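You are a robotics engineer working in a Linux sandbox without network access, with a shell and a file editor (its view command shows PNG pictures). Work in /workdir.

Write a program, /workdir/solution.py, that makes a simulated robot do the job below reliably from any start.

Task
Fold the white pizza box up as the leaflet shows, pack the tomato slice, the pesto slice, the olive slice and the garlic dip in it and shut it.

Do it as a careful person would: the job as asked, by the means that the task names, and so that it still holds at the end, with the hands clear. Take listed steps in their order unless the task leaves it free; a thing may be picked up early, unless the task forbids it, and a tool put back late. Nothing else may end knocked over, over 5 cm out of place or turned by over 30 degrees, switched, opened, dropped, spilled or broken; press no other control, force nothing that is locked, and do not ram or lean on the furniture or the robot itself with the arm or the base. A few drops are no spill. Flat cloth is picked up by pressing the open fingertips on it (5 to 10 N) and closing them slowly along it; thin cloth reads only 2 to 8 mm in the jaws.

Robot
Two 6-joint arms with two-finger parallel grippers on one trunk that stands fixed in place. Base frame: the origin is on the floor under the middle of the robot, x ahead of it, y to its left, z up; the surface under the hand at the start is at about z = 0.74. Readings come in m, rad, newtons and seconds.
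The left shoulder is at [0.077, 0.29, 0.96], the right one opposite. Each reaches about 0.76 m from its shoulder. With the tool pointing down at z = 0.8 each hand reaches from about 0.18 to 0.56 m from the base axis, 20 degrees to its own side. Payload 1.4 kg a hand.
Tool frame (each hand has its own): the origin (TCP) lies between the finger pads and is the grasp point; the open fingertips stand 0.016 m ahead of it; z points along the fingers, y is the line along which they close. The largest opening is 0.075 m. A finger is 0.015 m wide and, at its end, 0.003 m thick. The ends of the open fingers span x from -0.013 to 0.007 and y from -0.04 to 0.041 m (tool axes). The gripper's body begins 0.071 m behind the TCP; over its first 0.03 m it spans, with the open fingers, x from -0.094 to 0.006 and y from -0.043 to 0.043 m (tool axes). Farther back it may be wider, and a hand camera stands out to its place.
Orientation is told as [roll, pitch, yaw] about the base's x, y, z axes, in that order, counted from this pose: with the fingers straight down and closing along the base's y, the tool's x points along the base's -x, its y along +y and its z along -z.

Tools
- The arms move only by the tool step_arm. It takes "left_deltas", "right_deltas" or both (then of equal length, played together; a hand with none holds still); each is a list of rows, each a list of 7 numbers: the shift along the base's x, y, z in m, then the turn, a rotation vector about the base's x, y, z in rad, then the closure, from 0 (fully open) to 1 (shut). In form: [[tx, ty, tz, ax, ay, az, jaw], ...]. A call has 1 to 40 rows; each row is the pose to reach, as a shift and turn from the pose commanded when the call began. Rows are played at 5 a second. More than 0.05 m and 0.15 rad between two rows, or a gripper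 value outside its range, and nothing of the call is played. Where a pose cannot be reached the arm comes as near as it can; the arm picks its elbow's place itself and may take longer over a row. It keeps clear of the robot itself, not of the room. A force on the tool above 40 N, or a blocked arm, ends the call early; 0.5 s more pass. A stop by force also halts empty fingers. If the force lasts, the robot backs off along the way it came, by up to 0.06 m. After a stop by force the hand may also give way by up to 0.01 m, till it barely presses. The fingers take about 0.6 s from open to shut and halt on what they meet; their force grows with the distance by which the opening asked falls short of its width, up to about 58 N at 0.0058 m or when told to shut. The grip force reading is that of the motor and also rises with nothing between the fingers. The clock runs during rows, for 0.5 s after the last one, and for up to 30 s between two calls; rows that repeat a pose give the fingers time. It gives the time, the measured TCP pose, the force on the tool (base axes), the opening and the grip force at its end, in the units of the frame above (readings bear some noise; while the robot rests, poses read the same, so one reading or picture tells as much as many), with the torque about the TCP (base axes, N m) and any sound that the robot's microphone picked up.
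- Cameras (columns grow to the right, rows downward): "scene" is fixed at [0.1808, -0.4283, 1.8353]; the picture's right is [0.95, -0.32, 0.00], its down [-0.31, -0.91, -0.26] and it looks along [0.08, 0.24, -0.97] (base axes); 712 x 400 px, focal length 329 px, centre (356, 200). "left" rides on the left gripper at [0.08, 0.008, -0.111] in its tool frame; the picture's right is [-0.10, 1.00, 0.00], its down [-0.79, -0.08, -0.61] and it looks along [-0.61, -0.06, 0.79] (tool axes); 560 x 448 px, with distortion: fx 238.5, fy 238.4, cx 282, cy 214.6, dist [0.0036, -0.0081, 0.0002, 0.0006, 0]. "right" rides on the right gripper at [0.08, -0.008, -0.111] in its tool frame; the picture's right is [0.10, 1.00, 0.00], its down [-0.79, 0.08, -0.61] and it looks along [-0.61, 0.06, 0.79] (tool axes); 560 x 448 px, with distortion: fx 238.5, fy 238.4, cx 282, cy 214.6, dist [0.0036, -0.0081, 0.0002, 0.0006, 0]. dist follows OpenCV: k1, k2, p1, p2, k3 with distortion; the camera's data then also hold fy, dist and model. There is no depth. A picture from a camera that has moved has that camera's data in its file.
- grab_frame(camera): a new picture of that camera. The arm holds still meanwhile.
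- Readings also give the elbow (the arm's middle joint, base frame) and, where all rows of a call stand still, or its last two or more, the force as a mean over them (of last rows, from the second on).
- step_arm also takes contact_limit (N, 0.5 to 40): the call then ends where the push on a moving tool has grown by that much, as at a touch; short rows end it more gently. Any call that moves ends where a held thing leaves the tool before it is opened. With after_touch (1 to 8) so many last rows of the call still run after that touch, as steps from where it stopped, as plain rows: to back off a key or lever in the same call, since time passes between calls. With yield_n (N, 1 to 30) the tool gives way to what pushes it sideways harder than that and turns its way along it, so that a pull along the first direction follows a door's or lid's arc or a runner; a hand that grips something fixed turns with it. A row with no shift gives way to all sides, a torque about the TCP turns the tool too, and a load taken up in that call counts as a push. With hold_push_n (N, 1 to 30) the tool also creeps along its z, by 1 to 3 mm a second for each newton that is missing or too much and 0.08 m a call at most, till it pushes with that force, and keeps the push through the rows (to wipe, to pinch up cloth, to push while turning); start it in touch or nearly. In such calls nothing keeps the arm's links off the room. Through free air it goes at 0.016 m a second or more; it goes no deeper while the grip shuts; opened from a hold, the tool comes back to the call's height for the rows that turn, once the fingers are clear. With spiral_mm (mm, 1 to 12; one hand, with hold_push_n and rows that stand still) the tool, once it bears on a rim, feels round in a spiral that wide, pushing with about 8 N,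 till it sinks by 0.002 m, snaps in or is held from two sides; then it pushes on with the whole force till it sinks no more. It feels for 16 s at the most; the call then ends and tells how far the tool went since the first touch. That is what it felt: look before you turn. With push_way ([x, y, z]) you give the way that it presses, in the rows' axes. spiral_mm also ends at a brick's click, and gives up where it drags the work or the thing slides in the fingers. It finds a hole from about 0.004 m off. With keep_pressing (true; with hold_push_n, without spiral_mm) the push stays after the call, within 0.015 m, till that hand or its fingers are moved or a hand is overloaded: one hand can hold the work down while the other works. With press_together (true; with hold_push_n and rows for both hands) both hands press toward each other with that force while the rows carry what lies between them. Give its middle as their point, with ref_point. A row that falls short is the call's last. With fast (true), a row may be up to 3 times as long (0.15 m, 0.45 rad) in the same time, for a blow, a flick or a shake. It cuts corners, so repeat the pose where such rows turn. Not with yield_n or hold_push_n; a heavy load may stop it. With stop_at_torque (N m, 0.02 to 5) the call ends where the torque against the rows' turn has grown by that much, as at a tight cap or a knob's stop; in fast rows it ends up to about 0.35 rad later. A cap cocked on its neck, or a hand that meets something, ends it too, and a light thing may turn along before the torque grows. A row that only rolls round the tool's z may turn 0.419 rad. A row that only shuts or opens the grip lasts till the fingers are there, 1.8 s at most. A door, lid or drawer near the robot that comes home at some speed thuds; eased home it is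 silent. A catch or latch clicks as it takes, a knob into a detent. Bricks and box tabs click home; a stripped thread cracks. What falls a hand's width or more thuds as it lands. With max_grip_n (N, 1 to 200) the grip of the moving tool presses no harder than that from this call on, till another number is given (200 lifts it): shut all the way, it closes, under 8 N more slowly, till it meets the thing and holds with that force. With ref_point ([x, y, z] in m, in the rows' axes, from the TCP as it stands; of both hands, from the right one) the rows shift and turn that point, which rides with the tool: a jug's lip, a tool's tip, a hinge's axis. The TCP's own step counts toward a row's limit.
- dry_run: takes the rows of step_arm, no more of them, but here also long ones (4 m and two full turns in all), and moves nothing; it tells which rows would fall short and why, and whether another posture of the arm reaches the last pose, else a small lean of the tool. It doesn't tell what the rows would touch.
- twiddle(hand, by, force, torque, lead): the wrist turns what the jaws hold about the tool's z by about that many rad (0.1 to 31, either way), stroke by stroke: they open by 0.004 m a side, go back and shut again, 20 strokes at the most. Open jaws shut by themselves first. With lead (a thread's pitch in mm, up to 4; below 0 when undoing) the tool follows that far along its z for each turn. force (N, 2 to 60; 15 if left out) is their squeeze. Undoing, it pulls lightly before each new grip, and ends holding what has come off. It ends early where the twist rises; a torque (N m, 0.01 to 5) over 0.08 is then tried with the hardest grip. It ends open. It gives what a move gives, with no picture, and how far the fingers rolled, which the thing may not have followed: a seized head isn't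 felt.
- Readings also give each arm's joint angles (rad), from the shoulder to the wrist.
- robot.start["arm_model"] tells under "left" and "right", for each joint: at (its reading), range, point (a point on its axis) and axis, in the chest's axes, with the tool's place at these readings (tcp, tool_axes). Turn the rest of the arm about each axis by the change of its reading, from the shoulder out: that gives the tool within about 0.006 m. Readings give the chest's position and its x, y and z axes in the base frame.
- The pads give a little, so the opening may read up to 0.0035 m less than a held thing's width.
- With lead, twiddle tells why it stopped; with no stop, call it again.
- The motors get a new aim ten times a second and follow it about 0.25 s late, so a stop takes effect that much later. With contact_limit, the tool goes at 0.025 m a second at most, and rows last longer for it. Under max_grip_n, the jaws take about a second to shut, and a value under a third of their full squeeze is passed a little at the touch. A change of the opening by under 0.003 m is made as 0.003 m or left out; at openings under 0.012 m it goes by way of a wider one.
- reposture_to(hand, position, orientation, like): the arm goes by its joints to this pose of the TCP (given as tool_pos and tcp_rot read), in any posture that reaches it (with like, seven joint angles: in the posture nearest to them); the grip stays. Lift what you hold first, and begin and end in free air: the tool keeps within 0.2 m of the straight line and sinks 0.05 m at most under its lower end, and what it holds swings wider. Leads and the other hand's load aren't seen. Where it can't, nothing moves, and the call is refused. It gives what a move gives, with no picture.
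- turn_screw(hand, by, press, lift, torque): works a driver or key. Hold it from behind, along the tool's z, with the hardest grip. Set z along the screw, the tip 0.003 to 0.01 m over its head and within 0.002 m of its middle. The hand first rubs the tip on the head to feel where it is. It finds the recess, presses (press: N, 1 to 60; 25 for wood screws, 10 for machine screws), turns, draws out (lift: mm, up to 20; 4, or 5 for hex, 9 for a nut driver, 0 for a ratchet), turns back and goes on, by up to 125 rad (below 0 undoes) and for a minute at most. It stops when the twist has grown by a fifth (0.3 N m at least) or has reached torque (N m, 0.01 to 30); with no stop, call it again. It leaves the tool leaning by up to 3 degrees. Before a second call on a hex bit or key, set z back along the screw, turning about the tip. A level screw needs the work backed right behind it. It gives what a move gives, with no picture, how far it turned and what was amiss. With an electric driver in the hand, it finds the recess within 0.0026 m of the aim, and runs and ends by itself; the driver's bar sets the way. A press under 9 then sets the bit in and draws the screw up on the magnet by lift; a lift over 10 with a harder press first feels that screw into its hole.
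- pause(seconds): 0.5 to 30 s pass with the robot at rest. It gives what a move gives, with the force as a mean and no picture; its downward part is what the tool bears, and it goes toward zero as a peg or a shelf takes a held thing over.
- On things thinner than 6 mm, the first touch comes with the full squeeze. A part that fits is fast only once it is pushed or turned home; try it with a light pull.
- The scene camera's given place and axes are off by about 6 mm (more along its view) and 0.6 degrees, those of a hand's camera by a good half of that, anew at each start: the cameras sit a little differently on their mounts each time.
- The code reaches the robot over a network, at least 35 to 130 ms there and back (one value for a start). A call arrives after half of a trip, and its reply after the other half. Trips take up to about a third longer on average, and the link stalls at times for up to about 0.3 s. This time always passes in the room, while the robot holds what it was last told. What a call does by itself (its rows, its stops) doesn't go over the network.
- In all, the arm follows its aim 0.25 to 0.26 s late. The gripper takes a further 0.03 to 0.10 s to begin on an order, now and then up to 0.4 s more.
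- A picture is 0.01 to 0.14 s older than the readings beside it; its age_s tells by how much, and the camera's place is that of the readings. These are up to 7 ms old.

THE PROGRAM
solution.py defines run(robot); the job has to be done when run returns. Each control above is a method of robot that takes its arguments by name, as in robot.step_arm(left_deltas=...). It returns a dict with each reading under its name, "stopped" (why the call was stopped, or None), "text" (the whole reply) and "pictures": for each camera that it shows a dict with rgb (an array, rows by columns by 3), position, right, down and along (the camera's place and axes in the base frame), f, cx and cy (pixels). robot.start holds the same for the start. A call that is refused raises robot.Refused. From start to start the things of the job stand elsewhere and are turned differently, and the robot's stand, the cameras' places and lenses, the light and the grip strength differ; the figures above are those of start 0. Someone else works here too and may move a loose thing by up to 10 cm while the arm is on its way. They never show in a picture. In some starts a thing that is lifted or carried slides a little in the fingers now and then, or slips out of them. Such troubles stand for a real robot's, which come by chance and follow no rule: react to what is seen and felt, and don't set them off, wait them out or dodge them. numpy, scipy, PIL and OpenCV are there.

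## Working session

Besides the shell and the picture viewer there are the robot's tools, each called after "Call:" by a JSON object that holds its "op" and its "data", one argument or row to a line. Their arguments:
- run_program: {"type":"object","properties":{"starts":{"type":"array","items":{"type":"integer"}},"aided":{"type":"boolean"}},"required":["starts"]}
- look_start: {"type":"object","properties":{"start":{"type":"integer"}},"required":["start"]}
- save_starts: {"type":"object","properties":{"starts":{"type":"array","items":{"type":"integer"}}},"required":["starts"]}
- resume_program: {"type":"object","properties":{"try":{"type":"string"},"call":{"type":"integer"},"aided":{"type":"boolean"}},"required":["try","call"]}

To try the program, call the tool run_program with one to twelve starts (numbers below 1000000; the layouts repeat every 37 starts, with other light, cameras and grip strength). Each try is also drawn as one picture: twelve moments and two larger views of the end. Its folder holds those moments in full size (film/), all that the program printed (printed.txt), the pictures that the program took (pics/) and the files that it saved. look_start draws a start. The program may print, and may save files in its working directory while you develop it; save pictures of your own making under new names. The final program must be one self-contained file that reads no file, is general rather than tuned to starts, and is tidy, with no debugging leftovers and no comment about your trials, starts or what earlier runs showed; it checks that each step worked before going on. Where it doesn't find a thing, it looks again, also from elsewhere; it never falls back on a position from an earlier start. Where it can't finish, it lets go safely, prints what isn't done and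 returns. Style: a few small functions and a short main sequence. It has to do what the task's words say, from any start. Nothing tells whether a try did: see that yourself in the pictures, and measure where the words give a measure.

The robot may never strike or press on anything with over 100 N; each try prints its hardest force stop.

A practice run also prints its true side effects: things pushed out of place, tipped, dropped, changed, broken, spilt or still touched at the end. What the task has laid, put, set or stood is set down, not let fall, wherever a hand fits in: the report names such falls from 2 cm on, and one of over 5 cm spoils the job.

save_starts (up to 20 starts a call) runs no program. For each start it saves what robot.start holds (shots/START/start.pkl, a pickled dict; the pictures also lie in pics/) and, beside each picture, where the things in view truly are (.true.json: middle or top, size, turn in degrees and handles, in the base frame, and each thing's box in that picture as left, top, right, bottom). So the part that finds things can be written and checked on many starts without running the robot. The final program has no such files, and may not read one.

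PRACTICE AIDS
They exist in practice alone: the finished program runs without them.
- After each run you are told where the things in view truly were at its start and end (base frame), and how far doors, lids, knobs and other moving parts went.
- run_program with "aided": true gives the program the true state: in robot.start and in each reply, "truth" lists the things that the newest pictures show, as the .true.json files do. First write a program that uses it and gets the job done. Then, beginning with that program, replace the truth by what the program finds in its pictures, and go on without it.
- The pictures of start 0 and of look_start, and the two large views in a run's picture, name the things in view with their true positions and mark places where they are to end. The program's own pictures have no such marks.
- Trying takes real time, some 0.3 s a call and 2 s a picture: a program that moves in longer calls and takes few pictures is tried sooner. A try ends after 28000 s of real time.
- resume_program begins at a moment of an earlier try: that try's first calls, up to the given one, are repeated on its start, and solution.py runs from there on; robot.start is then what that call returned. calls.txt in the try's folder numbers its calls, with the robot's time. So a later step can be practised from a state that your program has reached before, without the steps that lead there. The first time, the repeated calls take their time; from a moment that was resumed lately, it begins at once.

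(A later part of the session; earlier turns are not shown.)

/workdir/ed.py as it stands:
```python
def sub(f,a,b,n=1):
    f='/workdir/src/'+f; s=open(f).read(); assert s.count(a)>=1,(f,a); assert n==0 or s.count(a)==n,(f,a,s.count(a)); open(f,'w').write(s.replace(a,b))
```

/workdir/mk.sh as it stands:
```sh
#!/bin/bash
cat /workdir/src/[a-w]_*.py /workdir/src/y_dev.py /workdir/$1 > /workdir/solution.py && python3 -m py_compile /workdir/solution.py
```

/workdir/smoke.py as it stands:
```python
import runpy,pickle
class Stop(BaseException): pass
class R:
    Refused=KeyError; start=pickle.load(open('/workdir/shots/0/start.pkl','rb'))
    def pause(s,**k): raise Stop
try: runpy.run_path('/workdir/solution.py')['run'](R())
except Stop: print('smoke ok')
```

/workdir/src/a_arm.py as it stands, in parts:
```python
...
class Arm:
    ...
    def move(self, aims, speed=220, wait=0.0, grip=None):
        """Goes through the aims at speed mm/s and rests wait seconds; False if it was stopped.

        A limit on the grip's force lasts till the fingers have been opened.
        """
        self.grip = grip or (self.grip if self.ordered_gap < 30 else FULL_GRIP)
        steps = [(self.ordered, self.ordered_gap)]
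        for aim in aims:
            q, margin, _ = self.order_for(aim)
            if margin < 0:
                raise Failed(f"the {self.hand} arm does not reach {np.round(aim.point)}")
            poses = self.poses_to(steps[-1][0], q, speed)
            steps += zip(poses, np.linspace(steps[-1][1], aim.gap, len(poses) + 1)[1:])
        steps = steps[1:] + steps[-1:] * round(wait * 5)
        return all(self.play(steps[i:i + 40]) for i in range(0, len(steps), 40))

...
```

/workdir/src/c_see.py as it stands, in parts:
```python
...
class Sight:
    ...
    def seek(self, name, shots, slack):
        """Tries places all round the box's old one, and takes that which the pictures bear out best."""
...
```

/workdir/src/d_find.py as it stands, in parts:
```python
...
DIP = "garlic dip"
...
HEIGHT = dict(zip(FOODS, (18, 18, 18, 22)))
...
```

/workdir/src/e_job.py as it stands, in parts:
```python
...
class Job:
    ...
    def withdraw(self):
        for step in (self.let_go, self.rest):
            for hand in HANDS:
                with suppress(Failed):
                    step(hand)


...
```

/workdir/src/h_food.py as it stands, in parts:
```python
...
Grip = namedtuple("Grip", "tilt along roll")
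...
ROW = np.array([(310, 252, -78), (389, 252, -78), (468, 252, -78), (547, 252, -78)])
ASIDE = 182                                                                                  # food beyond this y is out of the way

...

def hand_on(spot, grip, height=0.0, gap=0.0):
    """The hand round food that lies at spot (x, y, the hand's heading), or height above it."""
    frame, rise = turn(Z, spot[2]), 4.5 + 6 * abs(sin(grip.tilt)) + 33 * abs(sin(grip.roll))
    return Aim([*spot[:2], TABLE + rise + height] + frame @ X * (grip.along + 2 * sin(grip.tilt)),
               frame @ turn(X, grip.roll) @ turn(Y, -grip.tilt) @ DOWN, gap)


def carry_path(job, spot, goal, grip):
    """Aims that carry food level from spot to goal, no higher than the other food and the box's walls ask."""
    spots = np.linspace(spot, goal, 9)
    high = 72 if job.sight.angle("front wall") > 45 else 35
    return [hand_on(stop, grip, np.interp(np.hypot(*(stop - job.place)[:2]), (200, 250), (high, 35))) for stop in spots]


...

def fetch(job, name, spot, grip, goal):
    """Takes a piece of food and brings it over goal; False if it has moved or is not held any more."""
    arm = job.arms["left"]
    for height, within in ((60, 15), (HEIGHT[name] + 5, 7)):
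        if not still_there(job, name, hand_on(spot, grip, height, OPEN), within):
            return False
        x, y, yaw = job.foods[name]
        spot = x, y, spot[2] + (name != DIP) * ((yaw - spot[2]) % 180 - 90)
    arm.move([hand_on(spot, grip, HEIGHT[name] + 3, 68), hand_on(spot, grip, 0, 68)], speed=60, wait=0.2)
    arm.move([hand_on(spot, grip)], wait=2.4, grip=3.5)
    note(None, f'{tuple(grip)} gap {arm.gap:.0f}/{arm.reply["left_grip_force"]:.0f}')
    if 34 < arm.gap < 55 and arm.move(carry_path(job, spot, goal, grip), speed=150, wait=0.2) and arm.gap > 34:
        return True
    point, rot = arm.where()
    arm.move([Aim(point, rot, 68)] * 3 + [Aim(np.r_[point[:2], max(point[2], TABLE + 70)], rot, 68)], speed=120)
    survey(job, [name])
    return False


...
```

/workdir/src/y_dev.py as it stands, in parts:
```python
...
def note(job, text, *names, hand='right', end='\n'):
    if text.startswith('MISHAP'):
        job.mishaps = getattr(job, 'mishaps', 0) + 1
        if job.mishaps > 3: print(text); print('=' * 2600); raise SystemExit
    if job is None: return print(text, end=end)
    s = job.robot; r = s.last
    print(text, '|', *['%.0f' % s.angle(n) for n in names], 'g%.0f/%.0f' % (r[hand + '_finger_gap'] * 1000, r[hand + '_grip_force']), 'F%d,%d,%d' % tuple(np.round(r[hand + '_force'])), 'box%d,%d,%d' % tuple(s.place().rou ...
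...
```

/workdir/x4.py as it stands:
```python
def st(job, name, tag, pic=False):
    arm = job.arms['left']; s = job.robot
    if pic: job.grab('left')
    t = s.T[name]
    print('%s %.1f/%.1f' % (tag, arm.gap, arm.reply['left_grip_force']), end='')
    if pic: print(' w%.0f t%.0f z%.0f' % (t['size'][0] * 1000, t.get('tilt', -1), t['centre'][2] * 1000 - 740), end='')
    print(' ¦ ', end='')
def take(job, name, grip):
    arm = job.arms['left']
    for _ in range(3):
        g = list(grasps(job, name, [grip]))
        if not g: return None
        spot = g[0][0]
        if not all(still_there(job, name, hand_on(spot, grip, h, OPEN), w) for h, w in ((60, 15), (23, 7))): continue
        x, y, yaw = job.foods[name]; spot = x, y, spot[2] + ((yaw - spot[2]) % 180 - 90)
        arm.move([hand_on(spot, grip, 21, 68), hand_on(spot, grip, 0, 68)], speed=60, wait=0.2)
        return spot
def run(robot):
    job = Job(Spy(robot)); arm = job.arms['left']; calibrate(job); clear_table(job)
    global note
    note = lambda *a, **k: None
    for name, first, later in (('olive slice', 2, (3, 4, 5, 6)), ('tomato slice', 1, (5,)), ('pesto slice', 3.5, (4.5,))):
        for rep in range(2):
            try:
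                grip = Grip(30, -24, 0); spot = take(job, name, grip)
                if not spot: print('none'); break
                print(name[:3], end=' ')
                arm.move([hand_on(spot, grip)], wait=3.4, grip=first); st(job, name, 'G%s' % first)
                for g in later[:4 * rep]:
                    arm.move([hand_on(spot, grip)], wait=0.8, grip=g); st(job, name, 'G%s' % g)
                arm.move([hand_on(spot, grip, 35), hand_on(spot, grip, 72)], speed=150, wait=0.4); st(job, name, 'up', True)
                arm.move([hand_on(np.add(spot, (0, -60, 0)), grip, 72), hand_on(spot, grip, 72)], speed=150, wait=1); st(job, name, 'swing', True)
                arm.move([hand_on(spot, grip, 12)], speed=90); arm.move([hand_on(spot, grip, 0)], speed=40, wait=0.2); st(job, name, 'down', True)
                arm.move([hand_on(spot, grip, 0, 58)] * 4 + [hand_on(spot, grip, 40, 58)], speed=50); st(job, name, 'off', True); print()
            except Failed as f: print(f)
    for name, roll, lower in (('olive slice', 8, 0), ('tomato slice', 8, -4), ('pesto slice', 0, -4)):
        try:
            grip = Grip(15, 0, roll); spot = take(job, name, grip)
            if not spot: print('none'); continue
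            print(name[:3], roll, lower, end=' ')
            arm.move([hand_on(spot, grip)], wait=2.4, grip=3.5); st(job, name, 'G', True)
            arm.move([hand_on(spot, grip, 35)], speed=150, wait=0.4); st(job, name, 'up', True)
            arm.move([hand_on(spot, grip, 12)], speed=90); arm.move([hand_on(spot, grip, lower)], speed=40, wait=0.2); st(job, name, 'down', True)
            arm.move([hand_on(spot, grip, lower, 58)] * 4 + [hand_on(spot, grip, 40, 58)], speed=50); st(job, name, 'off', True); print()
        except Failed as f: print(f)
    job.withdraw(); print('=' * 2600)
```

Call:
{"op": "run_program", "data": {
  "starts": [8,13,18,2],
  "aided": true
}}

```text
start 8: the program ran to its end; ended at 337 s after 199 calls; force stops 0; side effects: olive slice was let fall 2 cm into its place; picture: runs/075_start8/film.png
truly, at the start (base frame, m): white pizza box middle [0.399, -0.154, 0.741], turned -171.0 degrees; tomato slice middle [0.366, 0.359, 0.749], turned 42.0 degrees; white pizza box inside top [0.399, -0.156, 0.743], turned -171.0 degrees; pesto slice middle [0.314, 0.171, 0.749], turned 22.0 degrees; olive slice middle [0.558, 0.223, 0.749], turned 63.0 degrees; garlic dip middle [0.426, 0.245, 0.751], turned -50.0 degrees; white pizza box right front ear middle [0.263, -0.052, 0.741], turned to -0.0 degrees (shut 90.0, open 0.0); white pizza box front wall middle [0.38, -0.032, 0.741], turned to -0.0 degrees (shut 90.0, open 0.0); white pizza box wall top middle [0.375, -0.003, 0.741], turned to -0.0 degrees (shut 90.0, open 0.0); white pizza box right side middle [0.282, -0.173, 0.741], turned to 0.0 degrees (shut 90.0, open 0.0); white pizza box inner wall middle [0.371, 0.026, 0.741], turned to -0.0 degrees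 (shut 90.0, open 0.0); white pizza box left front ear middle [0.497, -0.015, 0.741], turned to -0.0 degrees (shut 90.0, open 0.0); white pizza box left side middle [0.516, -0.136, 0.741], turned to 0.0 degrees (shut 90.0, open 0.0); white pizza box right back ear middle [0.302, -0.294, 0.741], turned to 0.0 degrees (shut 90.0, open 0.0); white pizza box back wall middle [0.418, -0.276, 0.741], turned to -0.0 degrees (shut 90.0, open 0.0); white pizza box left back ear middle [0.535, -0.257, 0.741], turned to 0.0 degrees (shut 90.0, open 0.0)
truly, at the end (base frame, m): white pizza box middle [0.399, -0.154, 0.741], turned -171.0 degrees; tomato slice middle [0.368, 0.36, 0.749], turned 41.0 degrees; white pizza box inside top [0.399, -0.156, 0.743], turned -171.0 degrees; pesto slice middle [0.306, 0.253, 0.749], turned 13.0 degrees; olive slice middle [0.533, 0.271, 0.748], turned 10.0 degrees; garlic dip middle [0.426, 0.245, 0.751], turned -50.0 degrees; white pizza box right lid wing middle [0.331, -0.413, 0.741], turned to 0.0 degrees (shut 90.0, open 0.0); white pizza box right back ear middle [0.302, -0.294, 0.741], turned to 0.0 degrees (shut 90.0, open 0.0); white pizza box lid middle [0.437, -0.393, 0.741], turned to 0.0 degrees (shut 90.0, open 0.0); white pizza box back wall middle [0.418, -0.276, 0.741], turned to -0.0 degrees (shut 90.0, open 0.0); white pizza box lid flap middle [0.454, -0.505, 0.741], turned to 0.0 degrees (shut 90.0, open 0.0); white pizza box right side middle [0.282, -0.173, 0.741], turned to 0.0 degrees (shut 90.0, open 0.0); white pizza box left lid wing middle [0.544, -0.379, 0.741], turned to 0.0 degrees (shut 90.0, open 0.0); white pizza box left back ear middle [0.535, -0.257, 0.741], turned to 0.0 degrees (shut 90.0, open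 0.0); white pizza box inner wall middle [0.371, 0.026, 0.741], turned to -0.0 degrees (shut 90.0, open 0.0); white pizza box wall top middle [0.375, -0.003, 0.741], turned to -0.0 degrees (shut 90.0, open 0.0)
truly, parts that move: white pizza box right front ear turns from 90 (shut) to 0 (open) degrees: -0 at the start, -0 to -0 on the way, -0 at the end; white pizza box front wall turns from 90 (shut) to 0 (open) degrees: -0 at the start, -0 to -0 on the way, -0 at the end; white pizza box wall top turns from 90 (shut) to 0 (open) degrees: -0 at the start, -0 to -0 on the way, -0 at the end; white pizza box right side turns from 90 (shut) to 0 (open) degrees: 0 at the start, 0 to 0 on the way, 0 at the end; white pizza box inner wall turns from 90 (shut) to 0 (open) degrees: -0 at the start, -0 to -0 on the way, -0 at the end; white pizza box left front ear turns from 90 (shut) to 0 (open) degrees: -0 at the start, -0 to -0 on the way, -0 at the end; white pizza box left side turns from 90 (shut) to 0 (open) degrees: 0 at the start, 0 to 0 on the way, 0 at the end; white pizza box right back ear turns from 90 (shut) to 0 (open) degrees: 0 at the start, 0 to 0 on the way, 0 at the end
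================================================================================================================================================================================================================================================================================================================================================================================================================================================================================================================================================================================================================================================================================================================================================================================================================================================================================================================================================================================================================================================================================================================================================================================================================================================================================================================================================================================================================================================================================================================================================================================================================================================================================================================================================================================================================================================================================================================================================================================================================================================================================================================================================================================================================================================================================================================================================================================================================================================================================================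===================================================================================================

start 13: the program ran to its end; ended at 360 s after 198 calls; force stops 0; side effects: order slice1 broken; order slice3 broken; picture: runs/075_start13/film.png
truly, at the start (base frame, m): white pizza box middle [0.474, -0.077, 0.741], turned 159.0 degrees; tomato slice middle [0.337, 0.147, 0.749], turned -81.0 degrees; white pizza box inside top [0.473, -0.079, 0.743], turned 159.0 degrees; pesto slice middle [0.378, 0.3, 0.749], turned -5.0 degrees; olive slice middle [0.679, 0.194, 0.749], turned 92.0 degrees; garlic dip middle [0.564, 0.331, 0.751], turned 96.0 degrees; white pizza box right side middle [0.364, -0.034, 0.741], turned to 0.0 degrees (shut 90.0, open 0.0); white pizza box right back ear middle [0.319, -0.148, 0.741], turned to 0.0 degrees (shut 90.0, open 0.0); white pizza box right front ear middle [0.408, 0.08, 0.741], turned to -0.0 degrees (shut 90.0, open 0.0); white pizza box back wall middle [0.429, -0.192, 0.741], turned to -0.0 degrees (shut 90.0, open 0.0); white pizza box right lid wing middle [0.284, -0.266, 0.741], turned to 0.0 degrees (shut 90.0, open 0.0); white pizza box front wall middle [0.519, 0.038, 0.741], turned to -0.0 degrees (shut 90.0, open 0.0); white pizza box inner wall middle [0.54, 0.093, 0.741], turned to -0.0 degrees (shut 90.0, open 0.0); white pizza box wall top middle [0.529, 0.066, 0.741], turned to -0.0 degrees (shut 90.0, open 0.0); white pizza box lid middle [0.386, -0.302, 0.741], turned to 0.0 degrees (shut 90.0, open 0.0); white pizza box left side middle [0.584, -0.12, 0.741], turned to 0.0 degrees (shut 90.0, open 0.0)
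truly, at the end (base frame, m): white pizza box middle [0.474, -0.077, 0.741], turned 159.0 degrees; tomato slice middle [0.407, 0.263, 0.744], turned -167.0 degrees; white pizza box inside top [0.473, -0.079, 0.743], turned 159.0 degrees; pesto slice middle [0.312, 0.254, 0.749], turned 13.0 degrees; olive slice middle [0.466, 0.266, 0.747], turned 6.0 degrees; garlic dip middle [0.564, 0.331, 0.751], turned 96.0 degrees; white pizza box lid flap middle [0.345, -0.407, 0.741], turned to 0.0 degrees (shut 90.0, open 0.0); white pizza box lid middle [0.386, -0.302, 0.741], turned to 0.0 degrees (shut 90.0, open 0.0); white pizza box right lid wing middle [0.284, -0.266, 0.741], turned to 0.0 degrees (shut 90.0, open 0.0); white pizza box left lid wing middle [0.485, -0.344, 0.741], turned to 0.0 degrees (shut 90.0, open 0.0); white pizza box back wall middle [0.429, -0.192, 0.741], turned to -0.0 degrees (shut 90.0, open 0.0); white pizza box right back ear middle [0.319, -0.148, 0.741], turned to 0.0 degrees (shut 90.0, open 0.0); white pizza box right front ear middle [0.408, 0.08, 0.741], turned to -0.0 degrees (shut 90.0, open 0.0); white pizza box left back ear middle [0.539, -0.234, 0.741], turned to 0.0 degrees (shut 90.0, open 0.0); white pizza box inner wall middle [0.54, 0.093, 0.741], turned to -0.0 degrees (shut 90.0, open 0.0); white pizza box wall top middle [0.529, 0.066, 0.741], turned to -0.0 degrees (shut 90.0, open 0.0)
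truly, parts that move: white pizza box right side turns from 90 (shut) to 0 (open) degrees: 0 at the start, 0 to 0 on the way, 0 at the end; white pizza box right back ear turns from 90 (shut) to 0 (open) degrees: 0 at the start, 0 to 0 on the way, 0 at the end; white pizza box right front ear turns from 90 (shut) to 0 (open) degrees: -0 at the start, -0 to -0 on the way, -0 at the end; white pizza box back wall turns from 90 (shut) to 0 (open) degrees: -0 at the start, -0 to -0 on the way, -0 at the end; white pizza box right lid wing turns from 90 (shut) to 0 (open) degrees: 0 at the start, 0 to 0 on the way, 0 at the end; white pizza box front wall turns from 90 (shut) to 0 (open) degrees: -0 at the start, -0 to -0 on the way, -0 at the end; white pizza box inner wall turns from 90 (shut) to 0 (open) degrees: -0 at the start, -0 to -0 on the way, -0 at the end; white pizza box wall top turns from 90 (shut) to 0 (open) degrees: -0 at the start, -0 to -0 on the way, -0 at the end
===========================================================================================================================================================================================================================================================================================================================================================================================================================================================================================================================================================================================================================================================================================================================================================================================================================================================================================================================================================================================================================================================================================================================================================================================================================================================================================================================================================================================================================================================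========================================================================================================================================================================================================================================================================================================================================================================================================================================================================================================================================================================================================================================================================================================================================================================================================================================================================================================================================================================================================================================================================================================================================

start 18: the program ran to its end; ended at 371 s after 222 calls; force stops 0; side effects: order slice1 broken; picture: runs/075_start18/film.png
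truly, at the start (base frame, m): white pizza box middle [0.377, -0.317, 0.741], turned -161.0 degrees; tomato slice middle [0.291, 0.06, 0.749], turned -95.0 degrees; white pizza box inside top [0.377, -0.318, 0.743], turned -161.0 degrees; pesto slice middle [0.245, 0.135, 0.749], turned -89.0 degrees; olive slice middle [0.355, 0.252, 0.749], turned -110.0 degrees; garlic dip middle [0.491, -0.005, 0.751], turned -28.0 degrees; white pizza box front wall middle [0.337, -0.2, 0.741], turned to -0.0 degrees (shut 90.0, open 0.0); white pizza box wall top middle [0.328, -0.171, 0.741], turned to -0.0 degrees (shut 90.0, open 0.0); white pizza box right front ear middle [0.226, -0.238, 0.741], turned to -0.0 degrees (shut 90.0, open 0.0); white pizza box inner wall middle [0.319, -0.144, 0.741], turned to -0.0 degrees (shut 90.0, open 0.0); white pizza box right side middle [0.264, -0.354, 0.741], turned to 0.0 degrees (shut 90.0, open 0.0); white pizza box left front ear middle [0.449, -0.163, 0.741], turned to -0.0 degrees (shut 90.0, open 0.0); white pizza box left side middle [0.489, -0.279, 0.741], turned to 0.0 degrees (shut 90.0, open 0.0); white pizza box back wall middle [0.416, -0.434, 0.741], turned to -0.0 degrees (shut 90.0, open 0.0); white pizza box right back ear middle [0.304, -0.47, 0.741], turned to 0.0 degrees (shut 90.0, open 0.0); white pizza box left back ear middle [0.527, -0.395, 0.741], turned to 0.0 degrees (shut 90.0, open 0.0)
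truly, at the end (base frame, m): white pizza box middle [0.377, -0.317, 0.741], turned -161.0 degrees; tomato slice middle [0.392, 0.267, 0.746], turned -167.0 degrees; white pizza box inside top [0.377, -0.318, 0.743], turned -161.0 degrees; pesto slice middle [0.54, 0.252, 0.749], turned -166.0 degrees; olive slice middle [0.304, 0.25, 0.749], turned -167.0 degrees; garlic dip middle [0.464, 0.254, 0.751], turned -46.0 degrees; white pizza box right side middle [0.264, -0.354, 0.741], turned to 0.0 degrees (shut 90.0, open 0.0); white pizza box right back ear middle [0.304, -0.47, 0.741], turned to 0.0 degrees (shut 90.0, open 0.0); white pizza box back wall middle [0.416, -0.434, 0.741], turned to -0.0 degrees (shut 90.0, open 0.0); white pizza box right front ear middle [0.226, -0.238, 0.741], turned to -0.0 degrees (shut 90.0, open 0.0); white pizza box right lid wing middle [0.352, -0.583, 0.741], turned to 0.0 degrees (shut 90.0, open 0.0); white pizza box front wall middle [0.337, -0.2, 0.741], turned to -0.0 degrees (shut 90.0, open 0.0); white pizza box lid middle [0.453, -0.545, 0.741], turned to 0.0 degrees (shut 90.0, open 0.0); white pizza box wall top middle [0.328, -0.171, 0.741], turned to -0.0 degrees (shut 90.0, open 0.0); white pizza box left side middle [0.489, -0.279, 0.741], turned to 0.0 degrees (shut 90.0, open 0.0); white pizza box left back ear middle [0.527, -0.395, 0.741], turned to 0.0 degrees (shut 90.0, open 0.0)
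truly, parts that move: white pizza box front wall turns from 90 (shut) to 0 (open) degrees: -0 at the start, -0 to -0 on the way, -0 at the end; white pizza box wall top turns from 90 (shut) to 0 (open) degrees: -0 at the start, -0 to -0 on the way, -0 at the end; white pizza box right front ear turns from 90 (shut) to 0 (open) degrees: -0 at the start, -0 to -0 on the way, -0 at the end; white pizza box inner wall turns from 90 (shut) to 0 (open) degrees: -0 at the start, -0 to -0 on the way, -0 at the end; white pizza box right side turns from 90 (shut) to 0 (open) degrees: 0 at the start, 0 to 0 on the way, 0 at the end; white pizza box left front ear turns from 90 (shut) to 0 (open) degrees: -0 at the start, -0 to -0 on the way, -0 at the end; white pizza box left side turns from 90 (shut) to 0 (open) degrees: 0 at the start, 0 to 0 on the way, 0 at the end; white pizza box back wall turns from 90 (shut) to 0 (open) degrees: -0 at the start, -0 to -0 on the way, -0 at the end
============================================================================================================================================================================================================================================================================================================================================================================================================================================================================================================================================================================================================================================================================================================================================================================================================================================================================================================================================================================================================================================================================================================================================================================================================================================================================================================================================================================================================================================================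=======================================================================================================================================================================================================================================================================================================================================================================================================================================================================================================================================================================================================================================================================================================================================================================================================================================================================================================================================================================================================================================================================================================================================

start 2: the program ran to its end; ended at 407 s after 224 calls; force stops 0; side effects: tomato slice was let fall 2 cm into its place; picture: runs/075_start2/film.png
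truly, at the start (base frame, m): white pizza box middle [0.484, -0.202, 0.741], turned -170.0 degrees; tomato slice middle [0.285, 0.128, 0.749], turned -71.0 degrees; white pizza box inside top [0.484, -0.203, 0.743], turned -170.0 degrees; pesto slice middle [0.27, 0.331, 0.749], turned -4.0 degrees; olive slice middle [0.465, 0.114, 0.749], turned -107.0 degrees; garlic dip middle [0.409, 0.288, 0.751], turned -3.0 degrees; white pizza box right front ear middle [0.347, -0.101, 0.741], turned to -0.0 degrees (shut 90.0, open 0.0); white pizza box right side middle [0.368, -0.222, 0.741], turned to 0.0 degrees (shut 90.0, open 0.0); white pizza box front wall middle [0.464, -0.08, 0.741], turned to -0.0 degrees (shut 90.0, open 0.0); white pizza box wall top middle [0.459, -0.051, 0.741], turned to -0.0 degrees (shut 90.0, open 0.0); white pizza box inner wall middle [0.454, -0.022, 0.741], turned to -0.0 degrees (shut 90.0, open 0.0); white pizza box right back ear middle [0.388, -0.342, 0.741], turned to 0.0 degrees (shut 90.0, open 0.0); white pizza box left front ear middle [0.58, -0.061, 0.741], turned to -0.0 degrees (shut 90.0, open 0.0); white pizza box back wall middle [0.505, -0.323, 0.741], turned to -0.0 degrees (shut 90.0, open 0.0); white pizza box left side middle [0.601, -0.182, 0.741], turned to 0.0 degrees (shut 90.0, open 0.0); white pizza box left back ear middle [0.621, -0.303, 0.741], turned to 0.0 degrees (shut 90.0, open 0.0)
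truly, at the end (base frame, m): white pizza box middle [0.484, -0.202, 0.741], turned -170.0 degrees; tomato slice middle [0.529, 0.248, 0.748], turned -166.0 degrees; white pizza box inside top [0.484, -0.203, 0.743], turned -170.0 degrees; pesto slice middle [0.264, 0.33, 0.749], turned -4.0 degrees; olive slice middle [0.474, 0.252, 0.749], turned -170.0 degrees; garlic dip middle [0.397, 0.257, 0.751], turned -20.0 degrees; white pizza box right back ear middle [0.388, -0.342, 0.741], turned to 0.0 degrees (shut 90.0, open 0.0); white pizza box right lid wing middle [0.419, -0.461, 0.741], turned to 0.0 degrees (shut 90.0, open 0.0); white pizza box right side middle [0.368, -0.222, 0.741], turned to 0.0 degrees (shut 90.0, open 0.0); white pizza box back wall middle [0.505, -0.323, 0.741], turned to -0.0 degrees (shut 90.0, open 0.0); white pizza box lid middle [0.525, -0.44, 0.741], turned to 0.0 degrees (shut 90.0, open 0.0); white pizza box lid flap middle [0.544, -0.551, 0.741], turned to 0.0 degrees (shut 90.0, open 0.0); white pizza box right front ear middle [0.347, -0.101, 0.741], turned to -0.0 degrees (shut 90.0, open 0.0); white pizza box left lid wing middle [0.632, -0.425, 0.741], turned to 0.0 degrees (shut 90.0, open 0.0); white pizza box left back ear middle [0.621, -0.303, 0.741], turned to 0.0 degrees (shut 90.0, open 0.0); white pizza box front wall middle [0.464, -0.08, 0.741], turned to -0.0 degrees (shut 90.0, open 0.0)
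truly, parts that move: white pizza box right front ear turns from 90 (shut) to 0 (open) degrees: -0 at the start, -0 to -0 on the way, -0 at the end; white pizza box right side turns from 90 (shut) to 0 (open) degrees: 0 at the start, 0 to 0 on the way, 0 at the end; white pizza box front wall turns from 90 (shut) to 0 (open) degrees: -0 at the start, -0 to -0 on the way, -0 at the end; white pizza box wall top turns from 90 (shut) to 0 (open) degrees: -0 at the start, -0 to -0 on the way, -0 at the end; white pizza box inner wall turns from 90 (shut) to 0 (open) degrees: -0 at the start, -0 to -0 on the way, -0 at the end; white pizza box right back ear turns from 90 (shut) to 0 (open) degrees: 0 at the start, 0 to 0 on the way, 0 at the end; white pizza box left front ear turns from 90 (shut) to 0 (open) degrees: -0 at the start, -0 to -0 on the way, -0 at the end; white pizza box back wall turns from 90 (shut) to 0 (open) degrees: -0 at the start, -0 to -0 on the way, -0 at the end
=======================================================================================================================================================================================================================================================================================================================================================================================================================================================================================================================================================================================================================================================================================================================================================================================================================================================================================================================================================================================================================================================================================================================================================================================================================================================================================================================================================================================================================================================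============================================================================================================================================================================================================================================================================================================================================================================================================================================================================================================================================================================================================================================================================================================================================================================================================================================================================================================================================================================================================================================================================================================================================
```

```bash
cd /workdir && for s in 8 13 18 2; do echo "### $s"; grep -v "^====" runs/075_start$s/printed.txt | grep "¦\|none" | cut -c1-400; done
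```

```text
### 8
oli G2 46.2/1.2 ¦ up 46.2/0.8 w50 t50 z50 ¦ [! 63  3 (left hand): LEFT] swing 29.1/0.2 w50 t0 z9 ¦ down 0.0/16.4 w50 t0 z7 ¦ off 57.7/0.0 w50 t0 z8 ¦ 
oli G2 46.2/1.0 ¦ G3 41.2/5.3 ¦ G4 41.2/4.9 ¦ G5 41.2/5.6 ¦ G6 41.2/5.1 ¦ up 41.2/5.2 w50 t0 z78 ¦ swing 41.2/5.3 w50 t0 z82 ¦ down 41.2/5.5 w50 t0 z8 ¦ off 58.3/0.0 w50 t0 z8 ¦ 
tom G1 45.3/1.6 ¦ up 45.3/1.2 w50 t6 z77 ¦ swing 45.3/1.3 w50 t7 z76 ¦ down 45.3/1.9 w50 t0 z9 ¦ off 58.3/0.1 w50 t0 z9 ¦ 
tom G1 47.4/1.1 ¦ G5 42.5/4.0 ¦ up 42.5/4.5 w50 t0 z79 ¦ swing 42.5/4.0 w50 t0 z79 ¦ down 42.5/4.5 w50 t0 z9 ¦ off 58.6/0.1 w50 t0 z9 ¦ 
pes G3.5 43.7/3.6 ¦ up 40.6/6.4 w50 t5 z76 ¦ swing 40.6/6.8 w50 t6 z78 ¦ down 40.6/6.8 w50 t0 z9 ¦ off 57.7/0.0 w50 t0 z9 ¦ 
pes G3.5 42.8/4.0 ¦ G4.5 42.8/4.0 ¦ up 42.8/3.6 w50 t0 z79 ¦ swing 42.8/3.9 w50 t0 z78 ¦ down 42.8/3.2 w50 t0 z9 ¦ off 57.7/0.0 w50 t0 z9 ¦ 
oli 8 0 G 44.6/2.4 w50 t1 z8 ¦ [! 163  4 (left hand): LEFT] up 34.1/0.0 w50 t0 z8 ¦ down 0.0/29.4 w50 t0 z7 ¦ off 58.3/0.1 w50 t0 z8 ¦ 
tom 8 -4 G 43.1/4.0 w50 t1 z9 ¦ up 39.1/6.5 w50 t8 z37 ¦ down 36.0/21.5 w50 t2 z9 ¦ off 58.3/0.0 w50 t0 z9 ¦ 
pes 0 -4 G 42.8/3.4 w50 t0 z9 ¦ up 42.8/4.0 w50 t0 z43 ¦ down 42.8/3.5 w50 t0 z9 ¦ off 57.7/0.1 w50 t0 z9 ¦ 
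### 13
oli G2 45.3/2.0 ¦ up 41.2/5.1 w50 t47 z48 ¦ swing 41.2/5.3 w50 t48 z49 ¦ [! 79  3 (left hand): LEFT] down 4.6/1.3 w50 t0 z6 ¦ off 57.5/0.1 w50 t0 z7 ¦ 
none
tom G1 45.1/1.1 ¦ up 45.1/0.8 w50 t48 z49 ¦ swing 45.1/1.0 w50 t50 z50 ¦ [! 96  4 (left hand): LEFT] down 20.2/1.9 w50 t0 z1 ¦ off 57.5/0.0 w50 t0 z4 ¦ 
tom G1 51.3/1.2 ¦ G5 39.1/6.1 ¦ up 39.1/6.0 w50 t36 z49 ¦ swing 39.1/6.3 w50 t37 z51 ¦ down 39.1/6.6 w50 t0 z4 ¦ off 58.2/0.1 w50 t0 z4 ¦ 
pes G3.5 41.6/4.8 ¦ up 41.6/5.1 w50 t0 z83 ¦ swing 41.6/4.7 w50 t0 z81 ¦ down 41.6/4.8 w50 t1 z10 ¦ off 57.5/0.1 w50 t0 z9 ¦ 
pes G3.5 42.8/3.9 ¦ G4.5 42.8/3.7 ¦ up 42.8/4.0 w50 t1 z80 ¦ swing 42.8/3.4 w50 t1 z82 ¦ down 42.8/3.1 w50 t0 z9 ¦ off 57.7/0.0 w50 t0 z9 ¦ 
oli 8 0 G 0.0/0.1 w50 t1 z6 ¦ up 0.0/0.0 w50 t0 z7 ¦ down 0.0/0.1 w50 t0 z6 ¦ off 58.2/0.1 w50 t0 z7 ¦ 
tom 8 -4 G 4.1/2.0 w50 t0 z2 ¦ up 0.0/32.6 w50 t0 z3 ¦ down 0.0/32.5 w50 t0 z1 ¦ off 58.2/0.0 w50 t0 z3 ¦ 
pes 0 -4 G 44.6/1.6 w50 t0 z9 ¦ up 44.6/2.8 w50 t0 z42 ¦ down 44.6/2.3 w50 t0 z9 ¦ off 57.5/0.0 w50 t0 z9 ¦ 
### 18
oli G2 45.6/1.9 ¦ up 45.6/1.5 w50 t40 z53 ¦ swing 45.6/1.1 w50 t41 z53 ¦ down 45.6/0.9 w50 t0 z9 ¦ off 57.5/0.1 w50 t0 z9 ¦ 
oli G2 44.9/2.7 ¦ G3 44.9/1.9 ¦ G4 44.3/2.2 ¦ G5 44.3/2.7 ¦ G6 44.3/2.4 ¦ up 44.3/3.0 w50 t0 z79 ¦ swing 44.3/2.7 w50 t1 z78 ¦ down 44.5/3.1 w50 t0 z9 ¦ off 58.6/0.0 w50 t0 z9 ¦ 
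tom G1 45.4/1.4 ¦ up 45.4/1.6 w50 t0 z79 ¦ swing 45.4/2.2 w50 t50 z50 ¦ [! 124  4 (left hand): LEFT] down 11.5/2.9 w50 t0 z5 ¦ off 58.2/0.1 w50 t0 z6 ¦ 
tom G1 45.4/2.2 ¦ G5 40.7/5.1 ¦ up 40.7/5.4 w50 t0 z77 ¦ swing 40.7/4.9 w50 t1 z76 ¦ down 40.7/5.9 w50 t0 z6 ¦ off 57.8/0.1 w50 t0 z6 ¦ 
pes G3.5 42.8/3.7 ¦ up 42.8/3.6 w50 t0 z79 ¦ swing 42.8/3.7 w50 t1 z77 ¦ down 42.8/4.0 w50 t0 z9 ¦ off 58.0/0.0 w50 t0 z9 ¦ 
pes G3.5 42.8/3.4 ¦ G4.5 42.8/3.7 ¦ up 42.8/3.7 w50 t0 z78 ¦ swing 42.8/3.7 w50 t0 z82 ¦ down 42.8/3.6 w50 t1 z10 ¦ off 58.0/0.0 w50 t0 z9 ¦ 
oli 8 0 G 42.0/5.0 w50 t1 z9 ¦ up 42.0/4.4 w50 t6 z41 ¦ down 42.0/4.8 w50 t1 z9 ¦ off 58.0/0.0 w50 t0 z9 ¦ 
tom 8 -4 G 41.8/4.5 w50 t7 z9 ¦ up 41.8/4.2 w50 t7 z42 ¦ down 41.8/5.0 w50 t2 z7 ¦ off 58.0/0.0 w50 t0 z6 ¦ 
pes 0 -4 G 42.8/3.5 w50 t0 z9 ¦ up 42.8/3.6 w50 t0 z41 ¦ down 43.0/3.4 w50 t0 z9 ¦ off 58.0/0.1 w50 t0 z9 ¦ 
### 2
oli G2 42.8/3.8 ¦ up 42.8/3.6 w50 t0 z78 ¦ swing 42.8/3.3 w50 t0 z81 ¦ down 42.8/4.0 w50 t0 z9 ¦ off 57.8/0.0 w50 t0 z9 ¦ 
oli G2 43.7/2.3 ¦ G3 43.7/2.3 ¦ G4 43.7/3.1 ¦ G5 39.5/6.9 ¦ G6 39.5/6.2 ¦ up 39.5/6.3 w50 t0 z81 ¦ swing 39.5/7.1 w50 t0 z82 ¦ down 39.5/6.7 w50 t1 z10 ¦ off 58.5/0.1 w50 t0 z9 ¦ 
tom G1 44.5/2.8 ¦ up 44.5/2.7 w50 t0 z78 ¦ swing 44.5/2.4 w50 t0 z81 ¦ down 44.5/2.0 w50 t0 z9 ¦ off 57.8/0.0 w50 t0 z9 ¦ 
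tom G1 45.2/2.1 ¦ G5 42.0/4.3 ¦ up 42.0/3.9 w50 t0 z80 ¦ swing 42.0/4.5 w50 t0 z81 ¦ down 42.0/4.4 w50 t1 z10 ¦ off 58.0/0.0 w50 t0 z9 ¦ 
pes G3.5 43.0/3.6 ¦ up 43.0/3.3 w50 t2 z80 ¦ swing 43.0/3.5 w50 t2 z78 ¦ down 43.0/3.7 w50 t0 z9 ¦ off 58.0/0.1 w50 t0 z9 ¦ 
pes G3.5 43.0/3.2 ¦ G4.5 43.0/3.6 ¦ up 43.0/3.1 w50 t0 z81 ¦ swing 43.0/3.6 w50 t1 z82 ¦ down 43.0/3.6 w50 t0 z9 ¦ off 58.0/0.1 w50 t0 z9 ¦ 
oli 8 0 G 40.3/6.0 w50 t1 z9 ¦ up 40.0/5.7 w50 t6 z38 ¦ down 40.3/5.3 w50 t1 z9 ¦ off 58.3/0.1 w50 t0 z9 ¦ 
tom 8 -4 G 44.0/3.1 w50 t1 z9 ¦ [! 202  4 (left hand): LEFT] up 32.3/0.0 w50 t0 z9 ¦ down 0.0/6.5 w50 t0 z6 ¦ off 57.5/0.0 w50 t0 z8 ¦ 
pes 0 -4 G 41.5/5.3 w50 t0 z9 ¦ up 41.5/5.3 w50 t0 z43 ¦ down 41.5/5.0 w50 t0 z9 ¦ off 57.5/0.0 w50 t0 z9 ¦ 
```

```bash
cd /workdir && for f in runs/07[0-4]_*/printed.txt; do python3 - "$f" <<'E'
import sys,re
t=open(sys.argv[1]).read()
for m in re.finditer(r'(\w{3}) [^\n]*?(\([-\d, ]*\)) gap (\d+/\d+)\n(?:[^\n]*seek[^\n]*\n)?(?:\{[^}]*\} )*\[! (\d+) +(\d+) \(left hand\): LEFT',t): print(sys.argv[1][5:-12],*m.groups())
E
done; grep -n "grip=" src/*.py | cut -c1-170
```

```text
072_start10 tom (15, 0, 0) 45/2 59 10
072_start14 oli (0, -15, 0) 44/2 105 6
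072_start15 gar (30, 0, 0) 50/3 530 11
072_start15 pes (30, 0, 0) 44/2 583 6
072_start9 pes (30, 0, 0) 44/2 611 6
073_start10 gar (30, 0, 0) 50/4 577 8
073_start15 gar (30, 0, 0) 50/2 521 6
073_start15 pes (30, 0, 0) 45/2 577 5
073_start3 gar (30, 0, 0) 50/4 504 7
073_start6 oli (30, 0, 0) 43/4 40 7
074_start14 tom (30, 0, 0) 44/2 649 6
074_start14 pes (30, 0, 0) 45/2 675 10
074_start14 pes (30, 0, 0) 44/3 685 7
074_start19 oli (42, 0, -8) 44/3 38 5
074_start46 gar (30, 0, 0) 50/4 522 5
074_start46 pes (30, 0, 0) 45/2 567 5
074_start7 pes (15, 0, 0) 44/2 47 8
074_start8 oli (30, -24, 0) 45/2 533 4
src/a_arm.py:202:    def move(self, aims, speed=220, wait=0.0, grip=None):
src/f_fold.py:65:             + [aim(anchor, start, gap, level, press, 8 if fold < 7 else 5)] * 3, grip=13)
src/f_fold.py:75:    held = arm.move(path, wait=9 if steep else 5 * (fold >= 7), grip=20 if steep else 13)
src/f_fold.py:108:    arm.move([aim(20, 0, 36, 60), aim(20, 0, 36, 15), aim(2, -2.5, 0, 15)], speed=120, wait=1.6, grip=50)
src/g_two.py:123:    return arm.move([roll_aim(job, *key) for a, b in zip(keys, keys[1:]) for key in np.linspace(a, b, 7)[1:]], speed=70, grip=25)
src/g_two.py:135:        arm.move([heel(0, 0, 4), heel(0, 0, 12)], speed=20, wait=0.6, grip=58)
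src/g_two.py:139:                arm.move([heel(push, 0)], speed=40, wait=1, grip=grip)
src/h_food.py:109:    arm.move([hand_on(spot, grip)], wait=2.4, grip=3.5)
```

```bash
cd /workdir && python3 - <<'E'
from ed import sub
sub('h_food.py', '''    arm.move([hand_on(spot, grip)], wait=2.4, grip=3.5)
    note(None, f'{tuple(grip)} gap {arm.gap:.0f}/{arm.reply["left_grip_force"]:.0f}')
    if 34 < arm.gap < 55 and arm.move(carry_path(job, spot, goal, grip), speed=150, wait=0.2) and arm.gap > 34:
        return True
''', '''    arm.move([hand_on(spot, grip, 0, gap) for gap in np.linspace(62, SQUEEZED, 6)], wait=1.6, grip=7)
    note(None, f'{tuple(grip)} gap {arm.gap:.1f}/{arm.reply["left_grip_force"]:.1f}')
    if holds(arm) and arm.move(carry_path(job, spot, goal, grip), speed=150, wait=0.2) and holds(arm):
        return True
''')
sub('h_food.py', '''def fetch(job''', '''def holds(arm):
    return arm.gap < 55 and arm.reply["left_grip_force"] > 1


def fetch(job''')
sub('h_food.py', 'def hand_on(spot, grip, height=0.0, gap=0.0):', 'def hand_on(spot, grip, height=0.0, gap=SQUEEZED):')
sub('h_food.py', 'ASIDE = 182 ', 'SQUEEZED = 41.5                                                                              # a slice is held with 4 N at this gap\nASIDE = 182 ')
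sub('a_arm.py', 'self.grip if self.ordered_gap < 30 else', 'self.grip if self.ordered_gap < 45 else')
E
grep -n "def ed\|def sub" -A8 ed.py; python3 - <<'E'
s=open('/workdir/x4.py').read()
i=s.index("    for name, first, later"); j=s.index("    job.withdraw()")
s=s[:i]+'''    for name, grip, gap, limit, lower in (('olive slice', Grip(30, -24, 0), 41.5, 7, 0), ('tomato slice', Grip(30, -24, 0), 41.5, 200, 0), ('pesto slice', Grip(30, -24, 0), 42.5, 8, 0),
                                    ('garlic dip', Grip(30, 0, 0), 41.5, 7, 0), ('garlic dip', Grip(30, 0, 0), 41.5, 9, 0),
                                    ('olive slice', Grip(15, 0, 8), 41.5, 7, 0), ('tomato slice', Grip(15, 15, -8), 41.5, 7, -3), ('pesto slice', Grip(30, -24, 0), 40.5, 8, 0),
                                    ('olive slice', Grip(30, -24, 0), 41.5, 7, 0), ('tomato slice', Grip(30, 0, 0), 41.5, 7, 0), ('pesto slice', Grip(30, 0, 0), 41.5, 7, 0)):
        try:
            spot = take(job, name, grip)
            if not spot: print('none'); continue
            print(name[:3], tuple(grip), gap, limit, end=' ')
            arm.move([hand_on(spot, grip, 0, g) for g in np.linspace(62, gap, 6)], wait=1.6, grip=limit); st(job, name, 'G')
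            ok = arm.move([hand_on(spot, grip, 35, gap), hand_on(spot, grip, 60, gap), hand_on(np.add(spot, (0, -60, 0)), grip, 60, gap), hand_on(spot, grip, 60, gap)], speed=150, wait=0.4); st(job, name, 'up', True)
            if ok: arm.move([hand_on(spot, grip, 12, gap)], speed=90); arm.move([hand_on(spot, grip, lower, gap)], speed=40, wait=0.2); st(job, name, 'down')
            arm.move([hand_on(spot, grip, lower, 58)] * 4 * ok + [hand_on(spot, grip, 60, 58)], speed=50); st(job, name, 'off', True); print()
        except Failed as f: print(f)
'''+s[j:]
s=s.replace("spot[2] + ((yaw","spot[2] + (name != DIP) * ((yaw").replace("(23, 7)","(HEIGHT[name] + 5, 7)").replace("grip, 21, 68","grip, HEIGHT[name] + 3, 68")
open('/workdir/x4.py','w').write(s)
E
./mk.sh x4.py && python3 smoke.py
```

```text
1:def sub(f,a,b,n=1):
2-    f='/workdir/src/'+f; s=open(f).read(); assert s.count(a)>=1,(f,a); assert n==0 or s.count(a)==n,(f,a,s.count(a)); open(f,'w').write(s.replace(a,b))
smoke ok
```

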